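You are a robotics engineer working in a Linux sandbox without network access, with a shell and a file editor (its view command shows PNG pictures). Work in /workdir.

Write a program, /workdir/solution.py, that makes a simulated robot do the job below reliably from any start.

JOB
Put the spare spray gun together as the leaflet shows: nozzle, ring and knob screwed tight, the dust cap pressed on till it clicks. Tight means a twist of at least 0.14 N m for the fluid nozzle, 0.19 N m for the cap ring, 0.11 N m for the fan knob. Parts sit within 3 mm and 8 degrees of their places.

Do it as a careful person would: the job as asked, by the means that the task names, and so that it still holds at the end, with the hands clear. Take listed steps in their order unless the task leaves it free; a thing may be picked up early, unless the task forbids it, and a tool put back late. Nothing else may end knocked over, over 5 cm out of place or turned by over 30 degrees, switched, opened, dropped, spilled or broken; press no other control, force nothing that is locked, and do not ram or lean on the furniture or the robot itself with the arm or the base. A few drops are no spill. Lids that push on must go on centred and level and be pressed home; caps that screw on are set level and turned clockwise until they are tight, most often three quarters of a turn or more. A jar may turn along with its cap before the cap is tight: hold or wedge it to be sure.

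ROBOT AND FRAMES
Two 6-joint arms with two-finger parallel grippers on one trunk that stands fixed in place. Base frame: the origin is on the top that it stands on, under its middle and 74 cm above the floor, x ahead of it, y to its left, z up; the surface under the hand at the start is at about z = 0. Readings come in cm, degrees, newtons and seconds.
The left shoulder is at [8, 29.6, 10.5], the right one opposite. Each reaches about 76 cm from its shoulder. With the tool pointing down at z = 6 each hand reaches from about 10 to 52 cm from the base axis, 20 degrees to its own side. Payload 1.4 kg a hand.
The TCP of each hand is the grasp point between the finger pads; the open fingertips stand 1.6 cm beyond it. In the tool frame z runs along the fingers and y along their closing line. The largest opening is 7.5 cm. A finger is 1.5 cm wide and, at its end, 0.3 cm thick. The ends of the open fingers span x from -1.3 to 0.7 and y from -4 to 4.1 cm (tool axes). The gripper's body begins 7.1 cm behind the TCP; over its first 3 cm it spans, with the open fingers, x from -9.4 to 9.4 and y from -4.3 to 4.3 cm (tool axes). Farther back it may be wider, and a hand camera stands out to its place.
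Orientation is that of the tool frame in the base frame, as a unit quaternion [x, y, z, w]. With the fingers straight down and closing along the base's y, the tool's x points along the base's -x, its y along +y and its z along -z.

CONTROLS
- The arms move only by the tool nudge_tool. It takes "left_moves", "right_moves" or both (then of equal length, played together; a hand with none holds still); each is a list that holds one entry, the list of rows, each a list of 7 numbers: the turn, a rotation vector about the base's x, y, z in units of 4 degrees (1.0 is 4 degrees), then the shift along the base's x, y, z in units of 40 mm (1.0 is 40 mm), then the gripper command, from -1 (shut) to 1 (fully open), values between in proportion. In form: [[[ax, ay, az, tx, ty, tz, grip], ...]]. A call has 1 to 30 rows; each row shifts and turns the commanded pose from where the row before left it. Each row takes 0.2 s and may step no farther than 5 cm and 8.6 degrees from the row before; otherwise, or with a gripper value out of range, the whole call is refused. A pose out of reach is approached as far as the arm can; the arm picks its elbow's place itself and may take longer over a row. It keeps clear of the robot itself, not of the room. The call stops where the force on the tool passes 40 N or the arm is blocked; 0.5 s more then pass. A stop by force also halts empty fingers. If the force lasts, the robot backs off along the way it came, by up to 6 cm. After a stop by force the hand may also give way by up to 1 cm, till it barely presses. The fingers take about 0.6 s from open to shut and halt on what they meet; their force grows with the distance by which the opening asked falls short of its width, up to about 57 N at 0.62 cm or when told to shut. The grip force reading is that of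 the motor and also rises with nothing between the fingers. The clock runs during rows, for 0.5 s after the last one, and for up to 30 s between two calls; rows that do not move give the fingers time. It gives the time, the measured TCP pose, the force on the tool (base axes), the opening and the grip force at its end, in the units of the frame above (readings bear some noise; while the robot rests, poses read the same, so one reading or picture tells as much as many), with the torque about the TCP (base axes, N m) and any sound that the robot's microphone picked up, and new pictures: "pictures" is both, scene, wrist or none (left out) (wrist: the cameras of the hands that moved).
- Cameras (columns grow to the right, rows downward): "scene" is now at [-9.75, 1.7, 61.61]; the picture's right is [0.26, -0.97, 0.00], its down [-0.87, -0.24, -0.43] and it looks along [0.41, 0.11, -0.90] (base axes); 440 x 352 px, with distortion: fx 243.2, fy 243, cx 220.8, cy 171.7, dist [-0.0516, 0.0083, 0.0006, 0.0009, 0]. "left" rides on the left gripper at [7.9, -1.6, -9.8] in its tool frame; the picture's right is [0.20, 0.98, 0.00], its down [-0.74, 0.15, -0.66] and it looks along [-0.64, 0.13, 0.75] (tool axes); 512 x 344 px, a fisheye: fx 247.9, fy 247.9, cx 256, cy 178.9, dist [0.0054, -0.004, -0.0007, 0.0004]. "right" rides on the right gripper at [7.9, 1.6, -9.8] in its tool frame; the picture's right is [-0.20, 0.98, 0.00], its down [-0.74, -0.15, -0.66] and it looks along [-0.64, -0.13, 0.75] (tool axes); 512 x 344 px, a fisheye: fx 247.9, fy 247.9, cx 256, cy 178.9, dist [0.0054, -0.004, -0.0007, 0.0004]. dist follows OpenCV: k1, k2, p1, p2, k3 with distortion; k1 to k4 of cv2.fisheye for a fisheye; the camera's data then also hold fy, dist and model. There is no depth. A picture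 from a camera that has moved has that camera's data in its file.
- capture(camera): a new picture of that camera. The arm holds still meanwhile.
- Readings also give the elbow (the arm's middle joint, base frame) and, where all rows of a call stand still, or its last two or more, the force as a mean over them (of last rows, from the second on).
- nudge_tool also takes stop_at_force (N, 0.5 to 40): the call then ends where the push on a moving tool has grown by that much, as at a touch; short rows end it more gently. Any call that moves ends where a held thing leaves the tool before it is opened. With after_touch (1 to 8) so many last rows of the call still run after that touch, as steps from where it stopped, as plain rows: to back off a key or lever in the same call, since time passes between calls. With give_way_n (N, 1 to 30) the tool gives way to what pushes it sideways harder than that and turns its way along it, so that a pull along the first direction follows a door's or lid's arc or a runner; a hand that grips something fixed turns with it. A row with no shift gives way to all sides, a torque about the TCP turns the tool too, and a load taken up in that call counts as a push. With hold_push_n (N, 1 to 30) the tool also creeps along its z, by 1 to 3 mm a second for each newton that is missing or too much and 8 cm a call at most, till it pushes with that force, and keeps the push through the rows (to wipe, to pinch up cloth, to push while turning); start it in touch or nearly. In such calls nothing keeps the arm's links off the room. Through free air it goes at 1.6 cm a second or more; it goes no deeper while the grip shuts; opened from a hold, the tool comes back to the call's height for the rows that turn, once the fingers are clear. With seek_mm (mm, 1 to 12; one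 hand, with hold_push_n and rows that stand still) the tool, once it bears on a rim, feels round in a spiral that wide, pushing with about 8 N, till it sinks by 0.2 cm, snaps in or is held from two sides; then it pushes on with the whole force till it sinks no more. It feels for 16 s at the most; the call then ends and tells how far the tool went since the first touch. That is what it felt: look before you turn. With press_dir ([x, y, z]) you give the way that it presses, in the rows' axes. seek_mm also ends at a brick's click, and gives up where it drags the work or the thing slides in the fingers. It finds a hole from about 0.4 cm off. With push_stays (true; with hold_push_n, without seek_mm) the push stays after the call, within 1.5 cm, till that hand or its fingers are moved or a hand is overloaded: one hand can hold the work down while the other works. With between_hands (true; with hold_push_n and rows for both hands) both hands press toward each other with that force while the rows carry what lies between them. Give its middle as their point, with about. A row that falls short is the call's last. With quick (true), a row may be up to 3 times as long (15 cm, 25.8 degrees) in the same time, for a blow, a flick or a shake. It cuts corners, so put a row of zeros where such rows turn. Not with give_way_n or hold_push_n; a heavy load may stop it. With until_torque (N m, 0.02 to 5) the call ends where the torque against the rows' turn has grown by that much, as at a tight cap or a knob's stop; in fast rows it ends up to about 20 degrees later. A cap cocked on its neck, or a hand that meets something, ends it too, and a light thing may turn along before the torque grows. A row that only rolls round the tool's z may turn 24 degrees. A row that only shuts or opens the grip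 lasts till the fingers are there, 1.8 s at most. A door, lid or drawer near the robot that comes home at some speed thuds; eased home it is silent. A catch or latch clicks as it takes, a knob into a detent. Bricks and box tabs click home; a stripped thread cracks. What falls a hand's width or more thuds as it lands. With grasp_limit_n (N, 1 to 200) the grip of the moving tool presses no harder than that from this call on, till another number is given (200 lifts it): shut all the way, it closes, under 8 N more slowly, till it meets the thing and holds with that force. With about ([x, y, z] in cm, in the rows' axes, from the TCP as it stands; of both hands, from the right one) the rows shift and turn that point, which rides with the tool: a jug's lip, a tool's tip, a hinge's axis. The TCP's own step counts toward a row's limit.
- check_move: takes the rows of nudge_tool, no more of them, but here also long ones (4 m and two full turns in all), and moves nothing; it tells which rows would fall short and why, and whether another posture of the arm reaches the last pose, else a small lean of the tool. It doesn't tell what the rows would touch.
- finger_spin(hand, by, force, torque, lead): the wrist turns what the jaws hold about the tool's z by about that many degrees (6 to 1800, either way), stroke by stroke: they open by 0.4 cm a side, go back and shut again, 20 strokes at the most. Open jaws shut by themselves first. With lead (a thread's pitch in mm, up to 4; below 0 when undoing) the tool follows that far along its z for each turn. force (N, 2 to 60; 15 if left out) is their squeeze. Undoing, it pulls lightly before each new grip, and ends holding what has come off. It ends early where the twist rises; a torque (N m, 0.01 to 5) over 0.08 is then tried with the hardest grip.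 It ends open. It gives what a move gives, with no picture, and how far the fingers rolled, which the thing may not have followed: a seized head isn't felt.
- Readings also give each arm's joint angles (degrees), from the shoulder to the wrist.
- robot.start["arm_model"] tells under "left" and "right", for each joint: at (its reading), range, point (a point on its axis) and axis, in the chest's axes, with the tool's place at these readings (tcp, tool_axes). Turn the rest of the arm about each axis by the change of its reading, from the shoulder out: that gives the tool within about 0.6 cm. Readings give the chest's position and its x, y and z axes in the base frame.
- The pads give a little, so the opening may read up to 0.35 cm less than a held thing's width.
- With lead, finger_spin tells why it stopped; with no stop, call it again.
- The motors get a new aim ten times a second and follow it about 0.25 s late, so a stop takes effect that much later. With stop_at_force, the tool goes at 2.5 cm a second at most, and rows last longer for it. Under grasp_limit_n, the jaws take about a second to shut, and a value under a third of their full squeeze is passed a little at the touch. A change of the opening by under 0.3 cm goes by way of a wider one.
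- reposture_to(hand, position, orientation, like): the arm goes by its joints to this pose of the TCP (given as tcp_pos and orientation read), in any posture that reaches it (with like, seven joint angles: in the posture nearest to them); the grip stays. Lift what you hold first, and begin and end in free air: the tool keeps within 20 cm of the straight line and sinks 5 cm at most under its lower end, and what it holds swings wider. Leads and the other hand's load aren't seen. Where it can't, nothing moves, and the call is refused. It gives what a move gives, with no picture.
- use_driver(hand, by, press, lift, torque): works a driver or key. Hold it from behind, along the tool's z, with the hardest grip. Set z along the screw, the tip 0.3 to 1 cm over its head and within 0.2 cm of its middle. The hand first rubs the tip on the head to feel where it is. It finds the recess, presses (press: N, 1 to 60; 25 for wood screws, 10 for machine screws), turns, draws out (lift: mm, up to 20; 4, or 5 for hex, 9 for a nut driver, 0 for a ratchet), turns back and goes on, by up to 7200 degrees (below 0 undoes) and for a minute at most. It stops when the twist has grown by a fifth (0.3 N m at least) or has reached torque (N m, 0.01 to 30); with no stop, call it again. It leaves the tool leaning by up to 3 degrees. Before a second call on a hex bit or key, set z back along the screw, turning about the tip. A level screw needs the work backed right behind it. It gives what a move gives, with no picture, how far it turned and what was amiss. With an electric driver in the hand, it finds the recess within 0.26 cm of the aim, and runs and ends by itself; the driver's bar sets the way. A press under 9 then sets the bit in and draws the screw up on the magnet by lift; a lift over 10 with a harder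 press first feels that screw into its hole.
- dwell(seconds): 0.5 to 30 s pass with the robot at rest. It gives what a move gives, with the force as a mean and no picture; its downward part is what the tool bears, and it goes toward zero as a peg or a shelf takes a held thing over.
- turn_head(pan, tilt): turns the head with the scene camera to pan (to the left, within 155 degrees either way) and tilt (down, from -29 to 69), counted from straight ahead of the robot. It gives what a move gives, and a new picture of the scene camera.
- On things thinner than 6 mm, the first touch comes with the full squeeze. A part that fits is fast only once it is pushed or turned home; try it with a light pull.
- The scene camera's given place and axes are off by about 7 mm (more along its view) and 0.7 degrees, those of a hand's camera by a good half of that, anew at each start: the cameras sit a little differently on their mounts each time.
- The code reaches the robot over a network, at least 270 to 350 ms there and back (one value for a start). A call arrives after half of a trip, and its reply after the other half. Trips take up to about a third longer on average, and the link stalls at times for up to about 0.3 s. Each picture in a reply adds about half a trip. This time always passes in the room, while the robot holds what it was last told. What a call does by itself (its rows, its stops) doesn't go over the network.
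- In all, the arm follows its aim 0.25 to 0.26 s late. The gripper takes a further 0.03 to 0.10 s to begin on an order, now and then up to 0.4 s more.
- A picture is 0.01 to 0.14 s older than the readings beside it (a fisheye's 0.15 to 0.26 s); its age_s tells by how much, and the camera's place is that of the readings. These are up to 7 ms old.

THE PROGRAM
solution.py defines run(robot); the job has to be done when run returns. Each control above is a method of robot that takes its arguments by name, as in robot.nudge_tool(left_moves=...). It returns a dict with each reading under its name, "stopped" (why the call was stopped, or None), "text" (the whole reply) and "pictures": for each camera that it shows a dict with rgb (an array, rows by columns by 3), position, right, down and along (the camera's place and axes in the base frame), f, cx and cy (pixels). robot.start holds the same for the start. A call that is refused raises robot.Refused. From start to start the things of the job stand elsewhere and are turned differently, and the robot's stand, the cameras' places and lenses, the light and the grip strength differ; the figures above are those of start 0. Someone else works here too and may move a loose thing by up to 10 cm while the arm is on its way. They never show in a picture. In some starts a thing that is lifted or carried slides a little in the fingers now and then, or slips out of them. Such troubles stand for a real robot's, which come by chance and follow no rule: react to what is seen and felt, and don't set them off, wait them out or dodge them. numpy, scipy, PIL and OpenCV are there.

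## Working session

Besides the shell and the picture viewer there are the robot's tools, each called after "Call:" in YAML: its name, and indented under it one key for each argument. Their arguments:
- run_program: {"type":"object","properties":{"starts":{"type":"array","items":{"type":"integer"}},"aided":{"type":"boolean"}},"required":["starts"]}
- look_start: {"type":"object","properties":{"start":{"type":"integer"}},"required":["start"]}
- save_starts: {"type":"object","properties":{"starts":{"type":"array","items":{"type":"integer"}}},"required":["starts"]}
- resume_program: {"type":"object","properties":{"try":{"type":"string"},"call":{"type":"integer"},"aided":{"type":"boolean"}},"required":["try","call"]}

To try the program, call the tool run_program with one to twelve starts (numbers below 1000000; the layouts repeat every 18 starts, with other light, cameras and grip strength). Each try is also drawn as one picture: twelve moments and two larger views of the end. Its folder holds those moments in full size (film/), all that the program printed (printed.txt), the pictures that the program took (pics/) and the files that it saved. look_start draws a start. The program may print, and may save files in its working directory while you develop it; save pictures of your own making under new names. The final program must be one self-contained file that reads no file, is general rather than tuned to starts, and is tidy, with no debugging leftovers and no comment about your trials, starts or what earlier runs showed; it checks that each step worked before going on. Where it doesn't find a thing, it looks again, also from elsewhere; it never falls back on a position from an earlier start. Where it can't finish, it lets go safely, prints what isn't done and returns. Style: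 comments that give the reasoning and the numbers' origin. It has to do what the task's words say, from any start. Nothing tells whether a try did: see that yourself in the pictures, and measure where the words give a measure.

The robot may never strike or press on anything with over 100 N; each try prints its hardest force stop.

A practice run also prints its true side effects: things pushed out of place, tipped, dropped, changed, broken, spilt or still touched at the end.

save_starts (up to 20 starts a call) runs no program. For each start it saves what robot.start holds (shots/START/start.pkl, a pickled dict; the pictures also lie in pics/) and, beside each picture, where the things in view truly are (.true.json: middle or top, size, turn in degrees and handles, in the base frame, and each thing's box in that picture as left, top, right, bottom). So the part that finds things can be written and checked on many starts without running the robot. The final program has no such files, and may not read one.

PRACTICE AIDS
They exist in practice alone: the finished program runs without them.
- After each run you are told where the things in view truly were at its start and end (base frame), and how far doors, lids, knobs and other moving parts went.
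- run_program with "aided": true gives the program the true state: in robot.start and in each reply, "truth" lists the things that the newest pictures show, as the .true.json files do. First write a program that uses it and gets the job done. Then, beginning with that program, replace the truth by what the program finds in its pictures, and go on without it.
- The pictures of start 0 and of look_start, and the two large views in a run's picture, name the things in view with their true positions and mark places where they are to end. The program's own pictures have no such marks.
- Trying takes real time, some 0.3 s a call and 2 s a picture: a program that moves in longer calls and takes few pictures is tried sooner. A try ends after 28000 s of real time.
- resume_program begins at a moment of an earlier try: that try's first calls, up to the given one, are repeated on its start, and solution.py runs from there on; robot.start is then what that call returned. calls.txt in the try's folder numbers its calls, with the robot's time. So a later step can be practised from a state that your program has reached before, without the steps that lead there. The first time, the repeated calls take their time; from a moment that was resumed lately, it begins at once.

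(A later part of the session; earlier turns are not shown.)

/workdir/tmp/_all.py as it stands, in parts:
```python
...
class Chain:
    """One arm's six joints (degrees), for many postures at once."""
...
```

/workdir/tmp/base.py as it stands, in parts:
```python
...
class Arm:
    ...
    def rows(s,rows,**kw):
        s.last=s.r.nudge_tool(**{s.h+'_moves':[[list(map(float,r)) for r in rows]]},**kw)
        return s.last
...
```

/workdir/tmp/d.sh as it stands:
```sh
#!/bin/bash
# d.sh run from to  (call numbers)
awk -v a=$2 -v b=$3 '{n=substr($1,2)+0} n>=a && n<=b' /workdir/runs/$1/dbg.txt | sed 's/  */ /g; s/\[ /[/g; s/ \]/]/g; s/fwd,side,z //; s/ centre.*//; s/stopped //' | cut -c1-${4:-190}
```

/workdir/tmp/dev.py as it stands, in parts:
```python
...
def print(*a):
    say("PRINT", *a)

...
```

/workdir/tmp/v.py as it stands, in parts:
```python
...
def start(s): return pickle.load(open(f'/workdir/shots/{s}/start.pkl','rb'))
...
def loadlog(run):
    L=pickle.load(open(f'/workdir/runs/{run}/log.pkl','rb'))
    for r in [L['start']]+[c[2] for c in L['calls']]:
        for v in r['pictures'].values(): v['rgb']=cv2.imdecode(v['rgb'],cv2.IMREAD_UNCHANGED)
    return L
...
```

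Call:
run_program:
  starts: [0,1,2,4,5,6,7,9,10,11,12,13]
  aided: true

```text
start 0: the program ran to its end; ended at 1103 s after 466 calls; force stops 0; side effects: none; picture: runs/016_start0/film.png
truly, at the start (base frame, cm): air baffle middle [27.6, 42.6, 2.2], turned -83.0 degrees; nozzle seal middle [28.4, 36.5, 2.0], turned -83.0 degrees; air cap middle [13.0, 15.7, 1.8], turned -116.0 degrees; fluid nozzle middle [39.0, 17.0, 1.1], turned -32.0 degrees; cap ring middle [38.8, -16.4, 1.4], turned 117.0 degrees; dust cap middle [34.2, 3.5, 1.7], turned 67.0 degrees; fan knob middle [25.4, 5.2, 1.1], turned -107.0 degrees; leaflet middle [58.6, 31.2, 13.3], turned -83.0 degrees; peg board middle [28.0, 39.6, 1.2], turned -83.0 degrees; sealed lacquer tin middle [70.5, -34.0, 3.9], turned -130.0 degrees
truly, at the end (base frame, cm): cap ring middle [30.5, 19.0, 15.4], turned 146.0 degrees; dust cap middle [30.5, 19.0, 18.6], turned 38.0 degrees; fan knob middle [30.5, 12.4, 13.1], turned -101.0 degrees; peg board middle [28.0, 39.6, 1.2], turned -83.0 degrees; leaflet middle [58.6, 31.2, 13.3], turned -83.0 degrees
time 1102.8 calls 466

start 1: the program ran to its end; ended at 949 s after 397 calls; force stops 0; side effects: none; picture: runs/016_start1/film.png
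truly, at the start (base frame, cm): air baffle middle [29.5, 30.0, 2.2], turned -59.0 degrees; nozzle seal middle [32.8, 24.7, 2.0], turned -59.0 degrees; air cap middle [27.6, -23.4, 1.8], turned -117.0 degrees; fluid nozzle middle [21.2, 32.0, 1.1], turned 136.0 degrees; cap ring middle [41.8, 4.2, 1.4], turned -16.0 degrees; dust cap middle [11.6, -11.5, 1.7], turned 149.0 degrees; fan knob middle [44.7, 22.4, 1.1], turned -168.0 degrees; peg board middle [31.1, 27.4, 1.2], turned -59.0 degrees; leaflet middle [61.0, 13.1, 13.3], turned -87.0 degrees; sealed lacquer tin middle [70.5, -44.0, 3.9], turned -130.0 degrees
truly, at the end (base frame, cm): cap ring middle [30.5, 9.0, 15.4], turned 49.0 degrees; dust cap middle [30.5, 9.0, 18.6], turned -149.0 degrees; fan knob middle [30.5, 2.4, 13.1], turned 145.0 degrees; peg board middle [31.1, 27.5, 1.2], turned -59.0 degrees; leaflet middle [61.0, 13.1, 13.3], turned -87.0 degrees
time 948.6 calls 397

start 2: the program ran to its end; ended at 974 s after 411 calls; force stops 0; side effects: none; picture: runs/016_start2/film.png
truly, at the start (base frame, cm): air baffle middle [26.6, 21.1, 2.2], turned -90.0 degrees; nozzle seal middle [26.6, 14.9, 2.0], turned -90.0 degrees; air cap middle [20.2, 6.2, 1.8], turned 96.0 degrees; fluid nozzle middle [40.3, 1.3, 1.1], turned 143.0 degrees; cap ring middle [35.7, -15.1, 1.4], turned -46.0 degrees; dust cap middle [42.0, -33.6, 1.7], turned 75.0 degrees; fan knob middle [40.2, 11.3, 1.1], turned -102.0 degrees; peg board middle [26.6, 18.1, 1.2], turned -90.0 degrees; leaflet middle [61.2, -6.1, 13.3], turned -104.0 degrees; sealed lacquer tin middle [70.5, -49.0, 3.9], turned -130.0 degrees; painted swatch middle [71.5, 56.0, 0.9], turned -65.0 degrees
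truly, at the end (base frame, cm): air cap middle [30.5, 4.0, 17.8], turned 90.0 degrees; fluid nozzle middle [30.5, 4.0, 17.5], turned -166.0 degrees; cap ring middle [30.5, 4.0, 15.4], turned -45.0 degrees; dust cap middle [30.5, 4.0, 18.6], turned 116.0 degrees; fan knob middle [30.5, -2.6, 13.1], turned -142.0 degrees; peg board middle [26.6, 18.1, 1.2], turned -90.0 degrees
time 973.4 calls 411

start 4: the program ran to its end; ended at 1025 s after 415 calls; force stops 0; side effects: none; picture: runs/016_start4/film.png
truly, at the start (base frame, cm): air baffle middle [32.2, 31.1, 2.2], turned -89.0 degrees; nozzle seal middle [32.2, 24.9, 2.0], turned -89.0 degrees; air cap middle [12.6, 0.4, 1.8], turned 71.0 degrees; fluid nozzle middle [40.9, 20.9, 1.1], turned 35.0 degrees; cap ring middle [25.8, -16.6, 1.4], turned 174.0 degrees; dust cap middle [40.9, 8.1, 1.7], turned -42.0 degrees; fan knob middle [40.4, -20.3, 1.1], turned -112.0 degrees; peg board middle [32.2, 28.1, 1.2], turned -89.0 degrees; leaflet middle [58.0, -6.8, 13.3], turned -84.0 degrees; sealed lacquer tin middle [70.5, -49.0, 3.9], turned -130.0 degrees; painted swatch middle [71.5, 56.0, 0.9], turned -65.0 degrees
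truly, at the end (base frame, cm): cap ring middle [30.5, 4.0, 15.4], turned 164.0 degrees; dust cap middle [30.5, 4.0, 18.6], turned 29.0 degrees; fan knob middle [30.5, -2.6, 13.1], turned -24.0 degrees; peg board middle [32.2, 28.1, 1.2], turned -89.0 degrees
time 1024.4 calls 415

start 5: the program ran to its end; ended at 369 s after 213 calls; force stops 0; side effects: none; picture: runs/016_start5/film.png
truly, at the start (base frame, cm): air baffle middle [20.1, 42.3, 2.2], turned -62.0 degrees; nozzle seal middle [23.0, 36.8, 2.0], turned -62.0 degrees; air cap middle [21.2, 9.9, 1.8], turned 95.0 degrees; fluid nozzle middle [34.0, 31.3, 1.1], turned 8.0 degrees; cap ring middle [31.7, 6.7, 1.4], turned -112.0 degrees; dust cap middle [55.2, -1.7, 1.7], turned -13.0 degrees; fan knob middle [18.7, 17.6, 1.1], turned 83.0 degrees; leaflet middle [57.2, 27.8, 13.3], turned -76.0 degrees; peg board middle [21.5, 39.7, 1.2], turned -62.0 degrees; sealed lacquer tin middle [70.5, -34.0, 3.9], turned -130.0 degrees
truly, at the end (base frame, cm): air baffle middle [30.5, 19.0, 15.6], turned -159.0 degrees; air cap middle [21.2, 9.9, 1.8], turned 95.0 degrees; fluid nozzle middle [33.1, 33.1, 1.0], turned 12.0 degrees; cap ring middle [31.7, 6.7, 1.4], turned -112.0 degrees; dust cap middle [55.2, -1.7, 1.7], turned -13.0 degrees; fan knob middle [18.7, 17.6, 1.1], turned 83.0 degrees; peg board middle [21.5, 39.7, 1.2], turned -62.0 degrees; leaflet middle [57.2, 27.8, 13.3], turned -76.0 degrees
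time 368.9 calls 213

start 6: the program ran to its end; ended at 986 s after 419 calls; force stops 0; side effects: none; picture: runs/016_start6/film.png
truly, at the start (base frame, cm): air baffle middle [33.5, 45.9, 2.2], turned -91.0 degrees; nozzle seal middle [33.4, 39.7, 2.0], turned -91.0 degrees; air cap middle [31.3, -18.2, 1.8], turned -149.0 degrees; fluid nozzle middle [13.5, 43.5, 1.1], turned 129.0 degrees; cap ring middle [24.1, 28.6, 1.4], turned -65.0 degrees; dust cap middle [13.5, -7.0, 1.7], turned 29.0 degrees; fan knob middle [28.3, 3.4, 1.1], turned 75.0 degrees; leaflet middle [55.5, 7.7, 13.3], turned -86.0 degrees; peg board middle [33.5, 42.9, 1.2], turned -91.0 degrees; sealed lacquer tin middle [70.5, -34.0, 3.9], turned -130.0 degrees
truly, at the end (base frame, cm): cap ring middle [30.5, 19.0, 15.4], turned -29.0 degrees; dust cap middle [30.5, 19.0, 18.6], turned 80.0 degrees; fan knob middle [30.5, 12.4, 13.1], turned 43.0 degrees; peg board middle [33.5, 42.9, 1.2], turned -91.0 degrees; leaflet middle [55.5, 7.7, 13.3], turned -86.0 degrees
time 985.7 calls 419

start 7: the program ran to its end; ended at 1032 s after 451 calls; force stops 0; side effects: gun cover is still touched; picture: runs/016_start7/film.png
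truly, at the start (base frame, cm): air baffle middle [26.2, 27.3, 2.2], turned -81.0 degrees; nozzle seal middle [27.1, 21.2, 2.0], turned -81.0 degrees; air cap middle [42.2, -31.4, 1.8], turned -123.0 degrees; fluid nozzle middle [38.1, 12.1, 1.1], turned -83.0 degrees; cap ring middle [23.7, -19.7, 1.4], turned 97.0 degrees; dust cap middle [15.4, -8.4, 1.7], turned 4.0 degrees; fan knob middle [31.1, -29.7, 1.1], turned 82.0 degrees; peg board middle [26.6, 24.3, 1.2], turned -81.0 degrees; leaflet middle [54.1, 5.8, 13.3], turned -87.0 degrees; sealed lacquer tin middle [65.5, -49.0, 3.9], turned -130.0 degrees; painted swatch middle [66.5, 56.0, 0.9], turned -65.0 degrees
truly, at the end (base frame, cm): air cap middle [25.5, 4.0, 17.8], turned 89.0 degrees; cap ring middle [25.5, 4.0, 15.4], turned 123.0 degrees; dust cap middle [7.7, -18.4, 1.9], turned -114.0 degrees; fan knob middle [31.1, -29.7, 1.1], turned 82.0 degrees; peg board middle [26.6, 24.3, 1.2], turned -81.0 degrees; leaflet middle [54.1, 5.8, 13.3], turned -87.0 degrees
time 1031.9 calls 451

start 9: the program ran to its end; ended at 1018 s after 426 calls; force stops 0; side effects: none; picture: runs/016_start9/film.png
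truly, at the start (base frame, cm): air baffle middle [31.7, 29.1, 2.2], turned -85.0 degrees; nozzle seal middle [32.2, 23.0, 2.0], turned -85.0 degrees; air cap middle [14.9, -7.1, 1.8], turned 108.0 degrees; fluid nozzle middle [35.4, 14.1, 1.1], turned 22.0 degrees; cap ring middle [24.2, -33.6, 1.4], turned 94.0 degrees; dust cap middle [22.9, 16.4, 1.7], turned 128.0 degrees; fan knob middle [47.8, -15.6, 1.1], turned -136.0 degrees; peg board middle [32.0, 26.1, 1.2], turned -85.0 degrees; leaflet middle [54.2, 15.3, 13.3], turned -88.0 degrees; sealed lacquer tin middle [65.5, -49.0, 3.9], turned -130.0 degrees; painted swatch middle [66.5, 56.0, 0.9], turned -65.0 degrees
truly, at the end (base frame, cm): cap ring middle [25.5, 4.0, 15.4], turned 95.0 degrees; dust cap middle [25.5, 4.0, 18.6], turned 63.0 degrees; fan knob middle [25.5, -2.6, 13.1], turned -51.0 degrees; peg board middle [32.0, 26.2, 1.2], turned -85.0 degrees; leaflet middle [54.2, 15.3, 13.3], turned -88.0 degrees
time 1018.1 calls 426

start 10: the program ran to its end; ended at 1042 s after 444 calls; force stops 0; side effects: none; picture: runs/016_start10/film.png
truly, at the start (base frame, cm): air baffle middle [16.5, 4.4, 2.2], turned -81.0 degrees; air cap middle [26.0, -29.0, 1.8], turned 40.0 degrees; fluid nozzle middle [35.0, -25.4, 1.1], turned -128.0 degrees; cap ring middle [37.7, -7.0, 1.4], turned 74.0 degrees; dust cap middle [50.1, -23.6, 1.7], turned -51.0 degrees; fan knob middle [30.1, -1.3, 1.1], turned -44.0 degrees; painted swatch middle [21.6, 51.3, 0.9], turned -20.0 degrees; leaflet middle [54.4, 0.4, 13.3], turned -51.0 degrees; peg board middle [17.0, 1.4, 1.2], turned -81.0 degrees
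truly, at the end (base frame, cm): cap ring middle [29.3, -14.5, 15.4], turned 97.0 degrees; dust cap middle [29.3, -14.5, 18.6], turned -28.0 degrees; fan knob middle [34.0, -19.2, 13.1], turned -117.0 degrees; painted swatch middle [21.6, 51.3, 0.9], turned -20.0 degrees
time 1041.5 calls 444

start 11: the program ran to its end; ended at 858 s after 424 calls; force stops 1, the hardest at 40 N; side effects: none; picture: runs/016_start11/film.png
truly, at the start (base frame, cm): air baffle middle [33.5, 18.1, 2.2], turned -83.0 degrees; nozzle seal middle [34.2, 12.0, 2.0], turned -83.0 degrees; air cap middle [14.7, 7.0, 1.8], turned -77.0 degrees; fluid nozzle middle [17.5, -5.9, 1.1], turned 20.0 degrees; cap ring middle [27.4, -21.5, 1.4], turned 104.0 degrees; fan knob middle [16.6, -23.2, 1.1], turned 137.0 degrees; peg board middle [33.9, 15.2, 1.2], turned -83.0 degrees; leaflet middle [56.5, 7.9, 13.3], turned -94.0 degrees; sealed lacquer tin middle [65.5, -49.0, 3.9], turned -130.0 degrees; painted swatch middle [66.5, 56.0, 0.9], turned -65.0 degrees
truly, at the end (base frame, cm): cap ring middle [25.5, 4.0, 15.4], turned -178.0 degrees; dust cap middle [25.5, 4.0, 18.6], turned 88.0 degrees; fan knob middle [16.6, -23.2, 1.1], turned 137.0 degrees; sealed lacquer tin middle [65.5, -49.0, 3.9], turned -130.0 degrees; peg board middle [33.9, 15.2, 1.2], turned -83.0 degrees; leaflet middle [56.5, 7.9, 13.3], turned -94.0 degrees
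time 857.4 calls 423

start 12: the program ran to its end; ended at 939 s after 394 calls; force stops 0; side effects: none; picture: runs/016_start12/film.png
truly, at the start (base frame, cm): air baffle middle [36.0, 33.8, 2.2], turned -87.0 degrees; nozzle seal middle [36.3, 27.6, 2.0], turned -87.0 degrees; air cap middle [10.7, -14.8, 1.8], turned 115.0 degrees; fluid nozzle middle [26.0, 4.3, 1.1], turned 13.0 degrees; cap ring middle [9.5, -5.0, 1.4], turned -133.0 degrees; dust cap middle [16.7, 11.2, 1.7], turned 97.0 degrees; fan knob middle [31.4, 0.5, 1.1], turned -40.0 degrees; peg board middle [36.2, 30.8, 1.2], turned -87.0 degrees; leaflet middle [61.3, 6.4, 13.3], turned -72.0 degrees; sealed lacquer tin middle [70.5, -39.0, 3.9], turned -130.0 degrees
truly, at the end (base frame, cm): cap ring middle [30.5, 14.0, 15.4], turned 13.0 degrees; dust cap middle [30.5, 14.0, 18.6], turned 101.0 degrees; fan knob middle [30.5, 7.4, 13.1], turned -81.0 degrees; peg board middle [36.2, 30.7, 1.2], turned -88.0 degrees
time 939.2 calls 394

start 13: the program ran to its end; ended at 997 s after 385 calls; force stops 0; side effects: none; picture: runs/016_start13/film.png
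truly, at the start (base frame, cm): air baffle middle [18.7, 22.6, 2.2], turned -101.0 degrees; air cap middle [37.4, 18.0, 1.8], turned -176.0 degrees; fluid nozzle middle [34.9, 29.4, 1.1], turned 41.0 degrees; cap ring middle [13.9, -1.5, 1.4], turned 165.0 degrees; dust cap middle [21.8, -30.5, 1.7], turned 150.0 degrees; fan knob middle [22.0, 3.4, 1.1], turned -123.0 degrees; leaflet middle [58.9, 20.4, 13.3], turned -82.0 degrees; peg board middle [18.2, 19.7, 1.2], turned -101.0 degrees; sealed lacquer tin middle [70.5, -44.0, 3.9], turned -130.0 degrees
truly, at the end (base frame, cm): cap ring middle [30.5, 9.0, 15.4], turned -175.0 degrees; dust cap middle [30.5, 9.0, 18.6], turned 146.0 degrees; fan knob middle [30.5, 2.4, 13.1], turned -72.0 degrees; peg board middle [18.1, 19.7, 1.2], turned -100.0 degrees; leaflet middle [58.9, 20.4, 13.3], turned -82.0 degrees
time 996.5 calls 385
```

```bash
cd /workdir; for r in runs/016_*; do echo "== $r: $(grep PRINT $r/dbg.txt | grep -v 'is on$' | sed 's/ PRINT//' | cut -c1-140 | tr '\n' ';' | cut -c1-1500)"; done
```

```text
== runs/016_start0: [97 193s] the fingers closed to 2.0 cm on the fluid nozzle;[202 448s] the air cap is not where it was seen;[466 1103s] the gun is put together;
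== runs/016_start1: [397 949s] the gun is put together;
== runs/016_start10: [444 1042s] the gun is put together;
== runs/016_start11: [338 713s] the fingers closed to 0.0 cm on the fan knob;[346 724s] row 5 steps farther than a row can; nothing moved;[349 731s] the fan knob is not where it was seen;[365 755s] the right arm stopped in row 12 (right hand): the force on the tool passed its limit at 40 N (the readings are from after the sto;[404 823s] the right arm stopped in row 7 (right hand): the arm was blocked (hand on something outside); the commanded pose is now the measu;[408 832s] the right arm stopped in row 2 (right hand): the arm was blocked; the commanded pose is now the measured one;[410 836s] the right arm stopped in row 4 (right hand): the arm was blocked (hand on something outside); the commanded pose is now the measu;[412 840s] the right arm stopped in row 5 (right hand): the arm was blocked (hand on something outside); the commanded pose is now the measu;[414 844s] the right arm stopped in row 4 (right hand): the arm was blocked (hand on something outside); the commanded pose is now the measu;[416 848s] the right arm stopped in row 5 (right hand): the arm was blocked (hand on something outside); the commanded pose is now the measu;[418 850s] the right arm stopped in row 3 (right hand): the arm was blocked (hand on something outside); the commanded pose is now the measu;[420 853s] the right arm stopped in row 3 (right hand): the arm was blocked (hand on something outside); the commanded pose is now the measu;[422 856s] the right arm stopped in row 3 (right hand): the arm was blocked (forearm o
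== runs/016_start12: [394 939s] the gun is put together;
== runs/016_start13: [385 996s] the gun is put together;
== runs/016_start2: [411 973s] the gun is put together;
== runs/016_start4: [146 332s] the air cap is not where it was seen;[415 1024s] the gun is put together;
== runs/016_start5: [80 152s] the left arm stopped in row 4 (left hand): the held thing left the tool; the commanded pose is now the measured one;[81 153s] the fluid nozzle slipped out of the fingers;[99 193s] the fingers closed to 2.1 cm on the fluid nozzle;[113 214s] the fingers closed to 2.1 cm on the fluid nozzle;[127 234s] the fingers closed to 2.1 cm on the fluid nozzle;[139 253s] the fingers closed to 2.1 cm on the fluid nozzle;[153 274s] the fingers closed to 2.1 cm on the fluid nozzle;[167 296s] the fingers closed to 2.1 cm on the fluid nozzle;[181 317s] the fingers closed to 2.1 cm on the fluid nozzle;[195 338s] the fingers closed to 2.1 cm on the fluid nozzle;[209 358s] the fingers closed to 2.1 cm on the fluid nozzle;[213 369s] not done: fluid nozzle, air cap, cap ring, dust cap, fan knob;
== runs/016_start6: [168 373s] the air cap is not where it was seen;[419 986s] the gun is put together;
== runs/016_start7: [70 154s] the nozzle seal caught 1.2 cm over its place;[350 814s] the fingers closed to 0.1 cm on the dust cap;[355 823s] the dust cap is not where it was seen;[361 842s] the dust cap is not where it was seen;[400 959s] the dust cap lies otherwise than it seemed;[412 976s] the fingers closed to 0.0 cm on the dust cap;[416 981s] the dust cap lies otherwise than it seemed;[419 986s] the dust cap lies otherwise than it seemed;[422 990s] the dust cap lies otherwise than it seemed;[434 1007s] the fingers closed to 0.0 cm on the dust cap;[447 1025s] the fingers closed to 0.0 cm on the dust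 cap;[451 1032s] not done: dust cap, fan knob;
== runs/016_start9: [286 640s] the dust cap is not where it was seen;[426 1018s] the gun is put together;
```

```bash
cd /workdir && tmp/d.sh 016_start5 66 130 175; echo; tmp/d.sh 016_start11 318 423 260
```

```text
[66 128s] sink [-0.02 0. 16.32] lean [-0.47 -0.01] yaw -78 F [1.5 0.4 4.5] gap 1.87
[67 130s] sink [-0. 0. 16.31] lean [-0.66 -0.11] yaw -78 F [1.6 0.2 5.7] gap 1.87
[71 134s] sits nozzle seal [-0. -0. 16.28] foot 16.08 lean 0 yaw -78 TRUE [30.5, 19.0, 16.2] foot 16.0 yaw -140.0 tilt 0
[71 134s] PRINT the nozzle seal is on
[71 134s] plan fluid nozzle 0.96 left heading -27 pitch 25 [33.32 31.61 1.11] foot 0.00 lean 0 yaw 3
[71 134s] take fluid nozzle
[73 140s] look 0.72 [33.42 31.75 1.17] foot 0.06 lean 0 yaw 10 TRUE [34.0, 31.3, 1.1] foot 0.0 yaw 8.0 tilt 0
[75 142s] look 0.73 [33.42 31.56 1.2] foot 0.09 lean 1 yaw 10 TRUE [34.0, 31.3, 1.1] foot 0.0 yaw 8.0 tilt 0
[77 145s] look 0.72 [34.19 31.51 0.82] foot -0.29 lean 0 yaw 3 TRUE [34.0, 31.3, 1.1] foot 0.0 yaw 8.0 tilt 0
[78 148s] shut 1.83 30 F [-3.6 -0.3 -0.3]
[80 152s] PRINT the left arm in row 4 (left hand): the held thing left the tool; the commanded pose is now the measured one
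[81 153s] PRINT the fluid nozzle slipped out of the fingers
[82 155s] search fluid nozzle
[88 172s] found [31.75 33.45 0.99] foot 0.99 lean 90 yaw -82 0.77 TRUE [32.7, 33.0, 1.0] foot -0.5 yaw 10.0 tilt 90
[88 172s] plan fluid nozzle 0.0003 left heading -80 pitch 40 [31.75 33.45 0.99] foot 0.99 lean 90 yaw -82
[88 172s] take fluid nozzle
[90 180s] look 0.81 [31.87 33.29 0.89] foot 0.90 lean 90 yaw -101 TRUE [32.7, 33.0, 1.0] foot -0.5 yaw 10.0 tilt 90
[92 183s] look 0.88 [31.97 33.01 0.84] foot 0.85 lean 90 yaw -95 TRUE [32.7, 33.0, 1.0] foot -0.5 yaw 10.0 tilt 90
[94 185s] look 0.46 [32.02 33.05 0.96] foot 0.98 lean 91 yaw -86 TRUE [32.7, 33.0, 1.0] foot -0.5 yaw 10.0 tilt 90
[99 193s] shut 2.09 30 F [-0.3 0.1 2.4]
[99 193s] PRINT the fingers closed to 2.1 cm on the fluid nozzle
[102 198s] plan fluid nozzle 0.00032 left heading -81 pitch 40 [31.97 33.01 0.84] foot 0.85 lean 90 yaw -95
[102 198s] take fluid nozzle
[104 200s] look 0.85 [31.86 33.26 1.] foot 1.01 lean 90 yaw -103 TRUE [32.6, 33.0, 1.0] foot -0.5 yaw 9.0 tilt 90
[106 203s] look 0.91 [31.97 33.1 0.83] foot 0.84 lean 91 yaw -103 TRUE [32.6, 33.0, 1.0] foot -0.5 yaw 9.0 tilt 90
[108 205s] look 0.58 [31.95 33.27 0.94] foot 0.95 lean 90 yaw -111 TRUE [32.6, 33.0, 1.0] foot -0.5 yaw 9.0 tilt 90
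[113 214s] shut 2.09 30 F [0.3 -0.7 1.]
[113 214s] PRINT the fingers closed to 2.1 cm on the fluid nozzle
[116 219s] plan fluid nozzle 0.00035 left heading -80 pitch 40 [31.95 33.27 0.94] foot 0.95 lean 90 yaw -111
[116 219s] take fluid nozzle
[118 221s] look 0.85 [31.96 33.19 0.97] foot 0.97 lean 90 yaw -119 TRUE [32.7, 33.0, 1.0] foot -0.5 yaw 10.0 tilt 90
[120 224s] look 0.88 [32.05 33.05 0.82] foot 0.83 lean 91 yaw -112 TRUE [32.7, 33.0, 1.0] foot -0.5 yaw 10.0 tilt 90
[122 226s] look 0.65 [32.03 33.27 0.95] foot 0.96 lean 90 yaw -121 TRUE [32.7, 33.0, 1.0] foot -0.5 yaw 10.0 tilt 90
[127 234s] shut 2.1 30 F [0.5 0.7 1.7]
[127 234s] PRINT the fingers closed to 2.1 cm on the fluid nozzle
[130 239s] plan fluid nozzle 0.00035 left heading -78 pitch 40 [32.03 33.27 0.95] foot 0.96 lean 90 yaw -121
[130 239s] take fluid nozzle

[320 682s] regrip dust cap left pitch -35 [4. -110.] gap 3.57
[326 691s] sounds ['snap', ''] TRUE [25.5, 4.0, 17.8] foot 16.0 yaw -90.0 tilt 0
[326 691s] PRINT the dust cap is on
[326 691s] plan fan knob 0.11 right heading -58 pitch 30 [16.44 -23.6 1.05] foot -0.06 lean 0 yaw -0
[327 696s] take fan knob
[329 701s] look 0.94 [16.56 -23.58 0.97] foot -0.14 lean 0 yaw 0 TRUE [16.6, -23.2, 1.1] foot 0.0 yaw 137.0 tilt 0
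[331 703s] look 0.94 [16.58 -23.53 1.04] foot -0.06 lean 0 yaw 0 TRUE [16.6, -23.2, 1.1] foot 0.0 yaw 137.0 tilt 0
[333 705s] look 0.93 [16.58 -23.53 1.05] foot -0.06 lean 0 yaw 0 TRUE [16.6, -23.2, 1.1] foot 0.0 yaw 137.0 tilt 0
[338 713s] shut 0.0 30 F [-0.3 2.2 0.9]
[338 713s] PRINT the fingers closed to 0.0 cm on the fan knob
[340 716s] plan fan knob 0.18 right heading -59 pitch 30 [16.58 -23.53 1.05] foot -0.06 lean 0 yaw 0
[340 716s] take fan knob
[342 719s] look 0.96 [16.6 -23.51 1.07] foot -0.04 lean 0 yaw 0 TRUE [16.6, -23.2, 1.1] foot 0.0 yaw 137.0 tilt 0
[344 721s] look 0.97 [16.6 -23.64 0.94] foot -0.17 lean 0 yaw 0 TRUE [16.6, -23.2, 1.1] foot 0.0 yaw 137.0 tilt 0
[346 724s] look 0.00 None TRUE [16.6, -23.2, 1.1] foot 0.0 yaw 137.0 tilt 0
[346 724s] PRINT row 5 steps farther than a row can; nothing moved
[347 727s] plan fan knob 0.18 right heading -59 pitch 30 [16.6 -23.64 0.94] foot -0.17 lean 0 yaw 0
[347 727s] take fan knob
[349 731s] look 0.00 None TRUE [16.6, -23.2, 1.1] foot 0.0 yaw 137.0 tilt 0
[349 731s] PRINT the fan knob is not where it was seen
[350 733s] search fan knob
[365 755s] PRINT the right arm in row 12 (right hand): the force on the tool passed its limit at 40 N (the readings are from after the stop); the commanded pose is now the measured one
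[366 756s] search fan knob
[404 823s] PRINT the right arm in row 7 (right hand): the arm was blocked (hand on something outside); the commanded pose is now the measured one
[406 826s] search fan knob
[408 832s] PRINT the right arm in row 2 (right hand): the arm was blocked; the commanded pose is now the measured one
[409 834s] search fan knob
[410 836s] PRINT the right arm in row 4 (right hand): the arm was blocked (hand on something outside); the commanded pose is now the measured one
[411 837s] search fan knob
[412 840s] PRINT the right arm in row 5 (right hand): the arm was blocked (hand on something outside); the commanded pose is now the measured one
[413 841s] search fan knob
[414 844s] PRINT the right arm in row 4 (right hand): the arm was blocked (hand on something outside); the commanded pose is now the measured one
[415 845s] search fan knob
[416 848s] PRINT the right arm in row 5 (right hand): the arm was blocked (hand on something outside); the commanded pose is now the measured one
[418 850s] PRINT the right arm in row 3 (right hand): the arm was blocked (hand on something outside); the commanded pose is now the measured one
[420 853s] PRINT the right arm in row 3 (right hand): the arm was blocked (hand on something outside); the commanded pose is now the measured one
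[422 856s] PRINT the right arm in row 3 (right hand): the arm was blocked (forearm on something outside); the commanded pose is now the measured one
[423 857s] PRINT not done: fan knob
[423 857s] end
```

View /workdir/runs/016_start11/film.png

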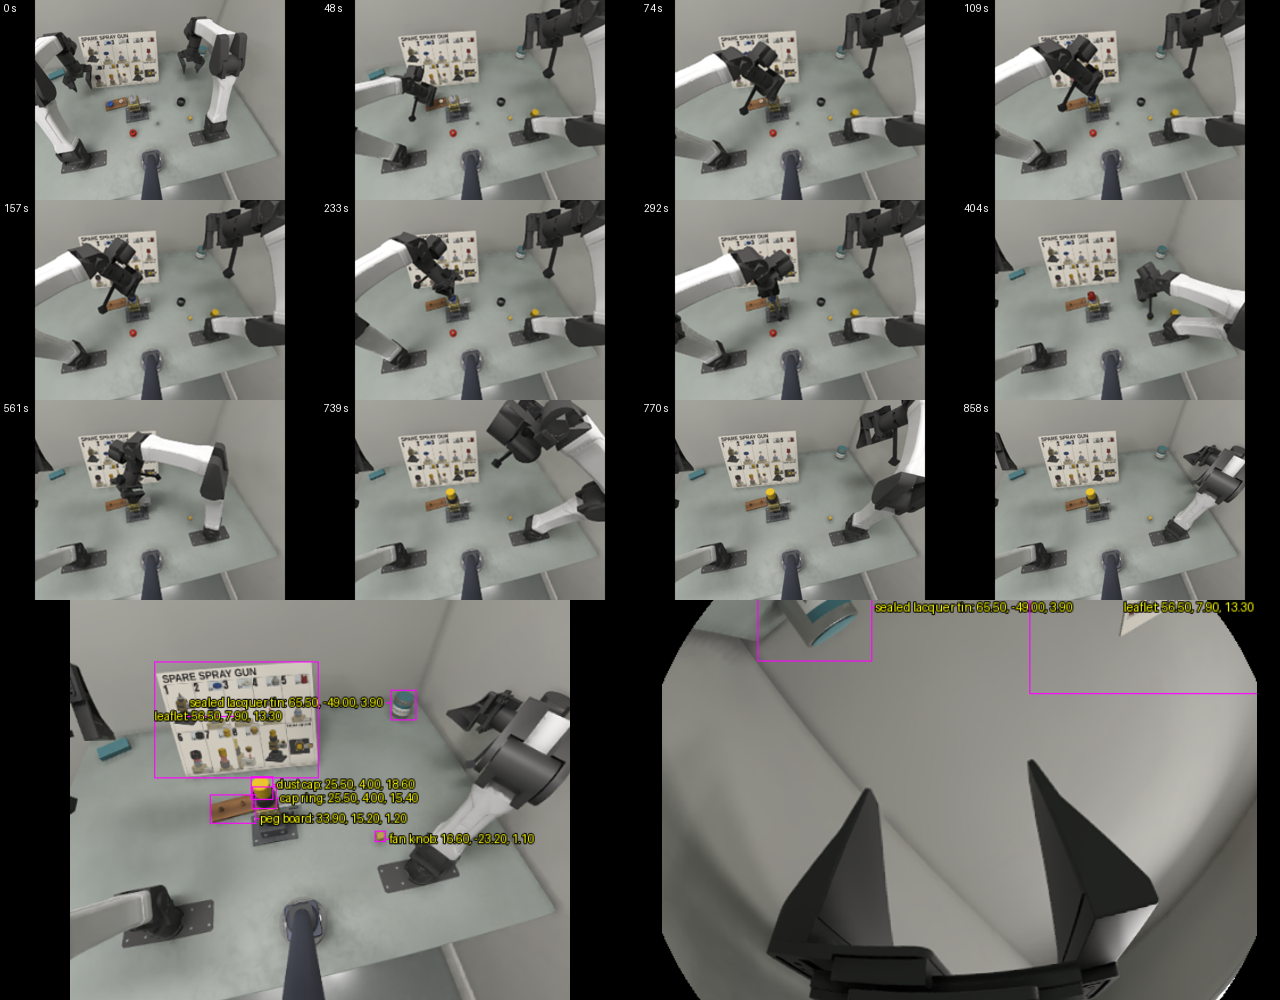

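```bash
cd /workdir/tmp && cat > j4.py <<'EOF'
from v import *
L=loadlog(sys.argv[1]); a,b=int(sys.argv[2]),int(sys.argv[3])
for i,(n,kw,r) in enumerate(L['calls']):
    if a<=i+1<=b and n!='capture':
        side=[k[:-6] for k in kw if k.endswith('_moves')]
        if not side: print(i+1,n); continue
        side=side[0]; rows=np.array(kw[side+'_moves'][0])
        t=r['text']; notes=[l for l in t.split('\n') if not any(l.startswith(k) for k in ('left_','right_','time_s','chest','head','truth'))]
        print(i+1,side[0],len(rows),'d',(rows[:,3:6].sum(0)*4).round(1),'p',r[side+'_tcp_pos'],'q',np.delete(r[side+'_joint angles'],2),' '.join(notes)[:int(sys.argv[4]) if len(sys.argv)>4 else 200])
EOF
python j4.py 016_start11 326 352 330; python -c "
from v import *
s=start(11); c=Chain(s,'right'); print(c.low,c.high,c.base)"
```

```text
326 l 5 d [0.2 0.1 4. ] p [25.53, 4.17, 23.65] q [53.2 -9.2 92.3 59.7 90.1 -1.9] left joints allow a turn about the tool's z of: [120.0, -120.0]
327 l 16 d [ 3.1 26.  11.3] p [28.84, 30.05, 34.79] q [ -0.5 -25.7  80.2  74.8  89.6   0.1] left joints allow a turn about the tool's z of: [130.0, -130.0]
328 r 27 d [-15.6   3.5 -27.3] p [15.0, -23.83, 9.26] q [ 44.6 -31.2 133.9  85.4 111.1  98.3] right hand out of reach, approached as far as the arm can: row 23 (row 23: the arm would meet the robot's body; short by 1.1 cm and 2.0 degrees) right joints allow a turn about the tool's z of: [10.0, -100.0]
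330 r 6 d [ 1.2 -0.6 -3.5] p [15.58, -24.17, 7.33] q [ 47.8 -31.5 138.7  81.4 115.1 103.5] right hand out of reach, approached as far as the arm can: row 4 (row 4: the arm would meet the robot's body; short by 0.7 cm and 2.0 degrees) right joints allow a turn about the tool's z of: [10.0, -90.0]
332 r 7 d [-0.1 -1.  -3.8] p [15.57, -24.18, 7.33] q [ 47.8 -31.5 138.7  81.4 115.1 103.5] right hand out of reach, approached as far as the arm can: row 1 (row 1: the arm would meet the robot's body; short by 0.7 cm and 1.0 degrees) right joints allow a turn about the tool's z of: [10.0, -90.0]
334 r 2 d [-0.5 -3.1 -2.7] p [15.57, -24.18, 7.32] q [ 47.8 -31.5 138.7  81.4 115.1 103.5] right hand out of reach, approached as far as the arm can: row 1 (row 1: the arm would meet the robot's body; short by 4.1 cm and 6.0 degrees) right joints allow a turn about the tool's z of: [10.0, -90.0]
335 r 2 d [-0.1 -3.5 -1.2] p [15.57, -24.18, 7.32] q [ 47.8 -31.5 138.7  81.4 115.1 103.5] right hand out of reach, approached as far as the arm can: row 1 (row 1: the arm would meet the robot's body; short by 3.7 cm and 6.0 degrees) right joints allow a turn about the tool's z of: [10.0, -90.0]
336 r 2 d [ 0.6 -3.9  0.3] p [15.56, -24.19, 7.31] q [ 47.8 -31.5 138.7  81.4 115.1 103.5] right hand out of reach, approached as far as the arm can: row 1 (row 1: the arm would meet the robot's body; short by 4.1 cm and 6.0 degrees) right joints allow a turn about the tool's z of: [10.0, -90.0]
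337 r 2 d [0. 0. 0.] p [15.66, -24.23, 7.31] q [ 47.8 -31.5 138.8  81.4 115.4 104. ] right joints allow a turn about the tool's z of: [10.0, -90.0]
338 r 3 d [0. 0. 0.] p [15.66, -24.24, 7.3] q [ 47.8 -31.5 138.9  81.4 115.4 104. ] right joints allow a turn about the tool's z of: [10.0, -90.0]
339 r 3 d [0. 0. 0.] p [15.65, -24.24, 7.3] q [ 47.8 -31.6 138.9  81.4 115.4 104. ] right joints allow a turn about the tool's z of: [10.0, -90.0]
340 r 2 d [0. 0. 0.] p [15.65, -24.25, 7.3] q [ 47.8 -31.6 138.9  81.4 115.4 104. ] right joints allow a turn about the tool's z of: [10.0, -90.0]
341 r 6 d [1.7 1.9 0.9] p [17.08, -22.55, 7.93] q [ 52.1 -29.7 136.8  79.6 118.1 108.6] right joints allow a turn about the tool's z of: [0.0, -100.0]
343 r 4 d [-0.4 -4.3  1.3] p [16.89, -26.53, 9.32] q [ 43.8 -36.1 136.9  84.7 121.5 102.5] right joints allow a turn about the tool's z of: [10.0, -80.0]
345 r 9 d [ 1.4 -4.6  3.9] p [18.02, -31.24, 13.01] q [ 21.6 -44.1 131.7  82.9 123.4  76. ] right joints allow a turn about the tool's z of: [40.0, -70.0]
347 r 3 d [0. 0. 0.] p [18.03, -31.24, 13.02] q [ 21.6 -44.1 131.7  82.9 123.4  76. ] right joints allow a turn about the tool's z of: [40.0, -70.0]
348 r 14 d [ 9.8  3.5 10.6] p [27.79, -27.68, 23.49] q [ 20.3 -39.  114.7  64.4 121.6  62.9] right joints allow a turn about the tool's z of: [50.0, -210.0]
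350 r 3 d [0. 0. 0.] p [27.8, -27.67, 23.5] q [ 20.3 -39.1 114.7  64.4 121.6  62.9] right joints allow a turn about the tool's z of: [50.0, -210.0]
351 r 12 d [ 1.2  4.  16.1] p [29.37, -23.55, 39.82] q [ 56.4 -28.   92.   63.3 171.5  56.8] right joints allow a turn about the tool's z of: [60.0, -190.0]
[-148.  -88.    2.  -88.    2. -118.] [173. 118. 175.  88. 178. 118.] [  6.02 -29.99   0.  ]
```

```bash
cd /workdir && tmp/d.sh 016_start7 336 451 190
```

```text
[339 795s] horns -1.8 gun y 90 TRUE [25.5, 4.0, 17.8] foot 16.0 yaw 89.0 tilt 0
[339 795s] screwed cap ring [0. 0. 15.46] foot 14.05 lean 0 yaw 26 TRUE [25.5, 4.0, 15.4] foot 14.0 yaw 123.0 tilt 0
[339 795s] PRINT the cap ring is on
[339 795s] plan dust cap 0.76 right heading 49 pitch 40 [16.3 -8.71 1.72] foot -0.01 lean 0 yaw 0
[339 795s] take dust cap
[341 802s] look 1.00 [16.51 -8.3 1.85] foot 0.13 lean 0 yaw 0 TRUE [15.4, -8.4, 1.7] foot 0.0 yaw 4.0 tilt 0
[343 804s] look 0.91 [16.49 -8.3 1.84] foot 0.12 lean 1 yaw 0 TRUE [15.4, -8.4, 1.7] foot 0.0 yaw 4.0 tilt 0
[345 806s] look 0.86 [16.41 -8.25 1.87] foot 0.14 lean 1 yaw -0 TRUE [15.4, -8.4, 1.7] foot 0.0 yaw 4.0 tilt 0
[350 814s] shut 0.06 45 F [0. -0.8 -0.3]
[350 814s] PRINT the fingers closed to 0.1 cm on the dust cap
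[353 819s] plan dust cap 0.76 right heading 39 pitch 40 [16.41 -8.25 1.87] foot 0.14 lean 1 yaw -0
[353 819s] take dust cap
[355 823s] look 0.00 [18.29 -7.35 1.77] foot 0.05 lean 1 yaw -0 TRUE [7.7, -18.5, 1.8] foot -0.1 yaw -114.0 tilt 90
[355 823s] PRINT the dust cap is not where it was seen
[356 825s] search dust cap
[358 830s] found [8.88 -18.02 1.8] foot 0.07 lean 0 yaw -0 0.57 TRUE [7.7, -18.5, 1.8] foot -0.1 yaw -114.0 tilt 90
[358 830s] plan dust cap 0.57 left heading -102 pitch 35 [8.88 -18.02 1.8] foot 0.07 lean 0 yaw -0
[359 836s] take dust cap
[361 842s] look 0.07 [8.97 -18.63 1.56] foot -0.16 lean 0 yaw -0 TRUE [7.7, -18.5, 1.9] foot -0.1 yaw -114.0 tilt 90
[361 842s] PRINT the dust cap is not where it was seen
[363 846s] search dust cap
[397 948s] found [8.48 -18.5 1.89] foot 1.89 lean 90 yaw 7 0.87 TRUE [7.7, -18.4, 1.9] foot 0.0 yaw -114.0 tilt 90
[397 948s] plan dust cap 3.6e-07 right heading 157 pitch -25 [8.48 -18.5 1.89] foot 1.89 lean 90 yaw 7
[397 948s] take dust cap
[400 959s] look 0.99 [8.61 -18.38 1.98] foot 1.99 lean 90 yaw -26 TRUE [7.7, -18.4, 1.9] foot 0.0 yaw -114.0 tilt 90
[400 959s] PRINT the dust cap lies otherwise than it seemed
[401 961s] plan dust cap 4.6e-07 right heading 156 pitch -20 [8.61 -18.38 1.98] foot 1.99 lean 90 yaw -26
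[401 961s] take dust cap
[403 964s] look 0.99 [8.6 -18.34 2.02] foot 2.04 lean 91 yaw -28 TRUE [7.7, -18.4, 1.9] foot 0.0 yaw -114.0 tilt 90
[405 966s] look 0.99 [8.61 -18.3 2.] foot 2.03 lean 91 yaw -28 TRUE [7.7, -18.4, 1.9] foot 0.0 yaw -114.0 tilt 90
[407 968s] look 0.98 [8.63 -18.3 2.] foot 2.03 lean 91 yaw -27 TRUE [7.7, -18.4, 1.9] foot 0.0 yaw -114.0 tilt 90
[412 976s] shut 0.0 45 F [-0.3 1.8 2.2]
[412 976s] PRINT the fingers closed to 0.0 cm on the dust cap
[414 979s] plan dust cap 5.5e-07 right heading 157 pitch -20 [8.63 -18.3 2.] foot 2.03 lean 91 yaw -27
[414 979s] take dust cap
[416 981s] look 0.99 [8.67 -18.38 1.97] foot 1.96 lean 90 yaw -28 TRUE [7.7, -18.4, 1.9] foot 0.0 yaw -114.0 tilt 90
[416 981s] PRINT the dust cap lies otherwise than it seemed
[417 984s] plan dust cap 4.8e-07 right heading 156 pitch -20 [8.67 -18.38 1.97] foot 1.96 lean 90 yaw -28
[417 984s] take dust cap
[419 986s] look 1.00 [8.65 -18.38 2.04] foot 2.05 lean 91 yaw -27 TRUE [7.7, -18.4, 1.9] foot 0.0 yaw -114.0 tilt 90
[419 986s] PRINT the dust cap lies otherwise than it seemed
[420 988s] plan dust cap 4.7e-07 right heading 156 pitch -20 [8.65 -18.38 2.04] foot 2.05 lean 91 yaw -27
[420 988s] take dust cap
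[422 990s] look 1.00 [8.66 -18.4 1.97] foot 1.97 lean 90 yaw -26 TRUE [7.7, -18.4, 1.9] foot 0.0 yaw -114.0 tilt 90
[422 990s] PRINT the dust cap lies otherwise than it seemed
[423 992s] plan dust cap 4.6e-07 right heading 156 pitch -25 [8.66 -18.4 1.97] foot 1.97 lean 90 yaw -26
[423 992s] take dust cap
[425 995s] look 0.93 [8.6 -18.3 2.] foot 1.99 lean 90 yaw -25 TRUE [7.7, -18.4, 1.9] foot 0.0 yaw -114.0 tilt 90
[427 997s] look 0.98 [8.64 -18.32 1.95] foot 1.93 lean 89 yaw -24 TRUE [7.7, -18.4, 1.9] foot 0.0 yaw -114.0 tilt 90
[429 999s] look 0.98 [8.64 -18.31 1.94] foot 1.92 lean 89 yaw -25 TRUE [7.7, -18.4, 1.9] foot 0.0 yaw -114.0 tilt 90
[434 1007s] shut 0.0 45 F [-0.2 0. 1.3]
[434 1007s] PRINT the fingers closed to 0.0 cm on the dust cap
[436 1010s] plan dust cap 5.5e-07 right heading 157 pitch -20 [8.64 -18.31 1.94] foot 1.92 lean 89 yaw -25
[436 1010s] take dust cap
[438 1013s] look 1.00 [8.71 -18.34 2.] foot 1.99 lean 90 yaw -29 TRUE [7.7, -18.4, 1.9] foot 0.0 yaw -114.0 tilt 90
[440 1015s] look 1.00 [8.63 -18.37 1.95] foot 1.93 lean 90 yaw -28 TRUE [7.7, -18.4, 1.9] foot 0.0 yaw -114.0 tilt 90
[442 1017s] look 1.00 [8.69 -18.35 1.97] foot 1.96 lean 89 yaw -28 TRUE [7.7, -18.4, 1.9] foot 0.0 yaw -114.0 tilt 90
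[447 1025s] shut 0.0 45 F [0.5 -1.6 -1.]
[447 1025s] PRINT the fingers closed to 0.0 cm on the dust cap
[451 1032s] PRINT not done: dust cap, fan knob
[451 1032s] end
```

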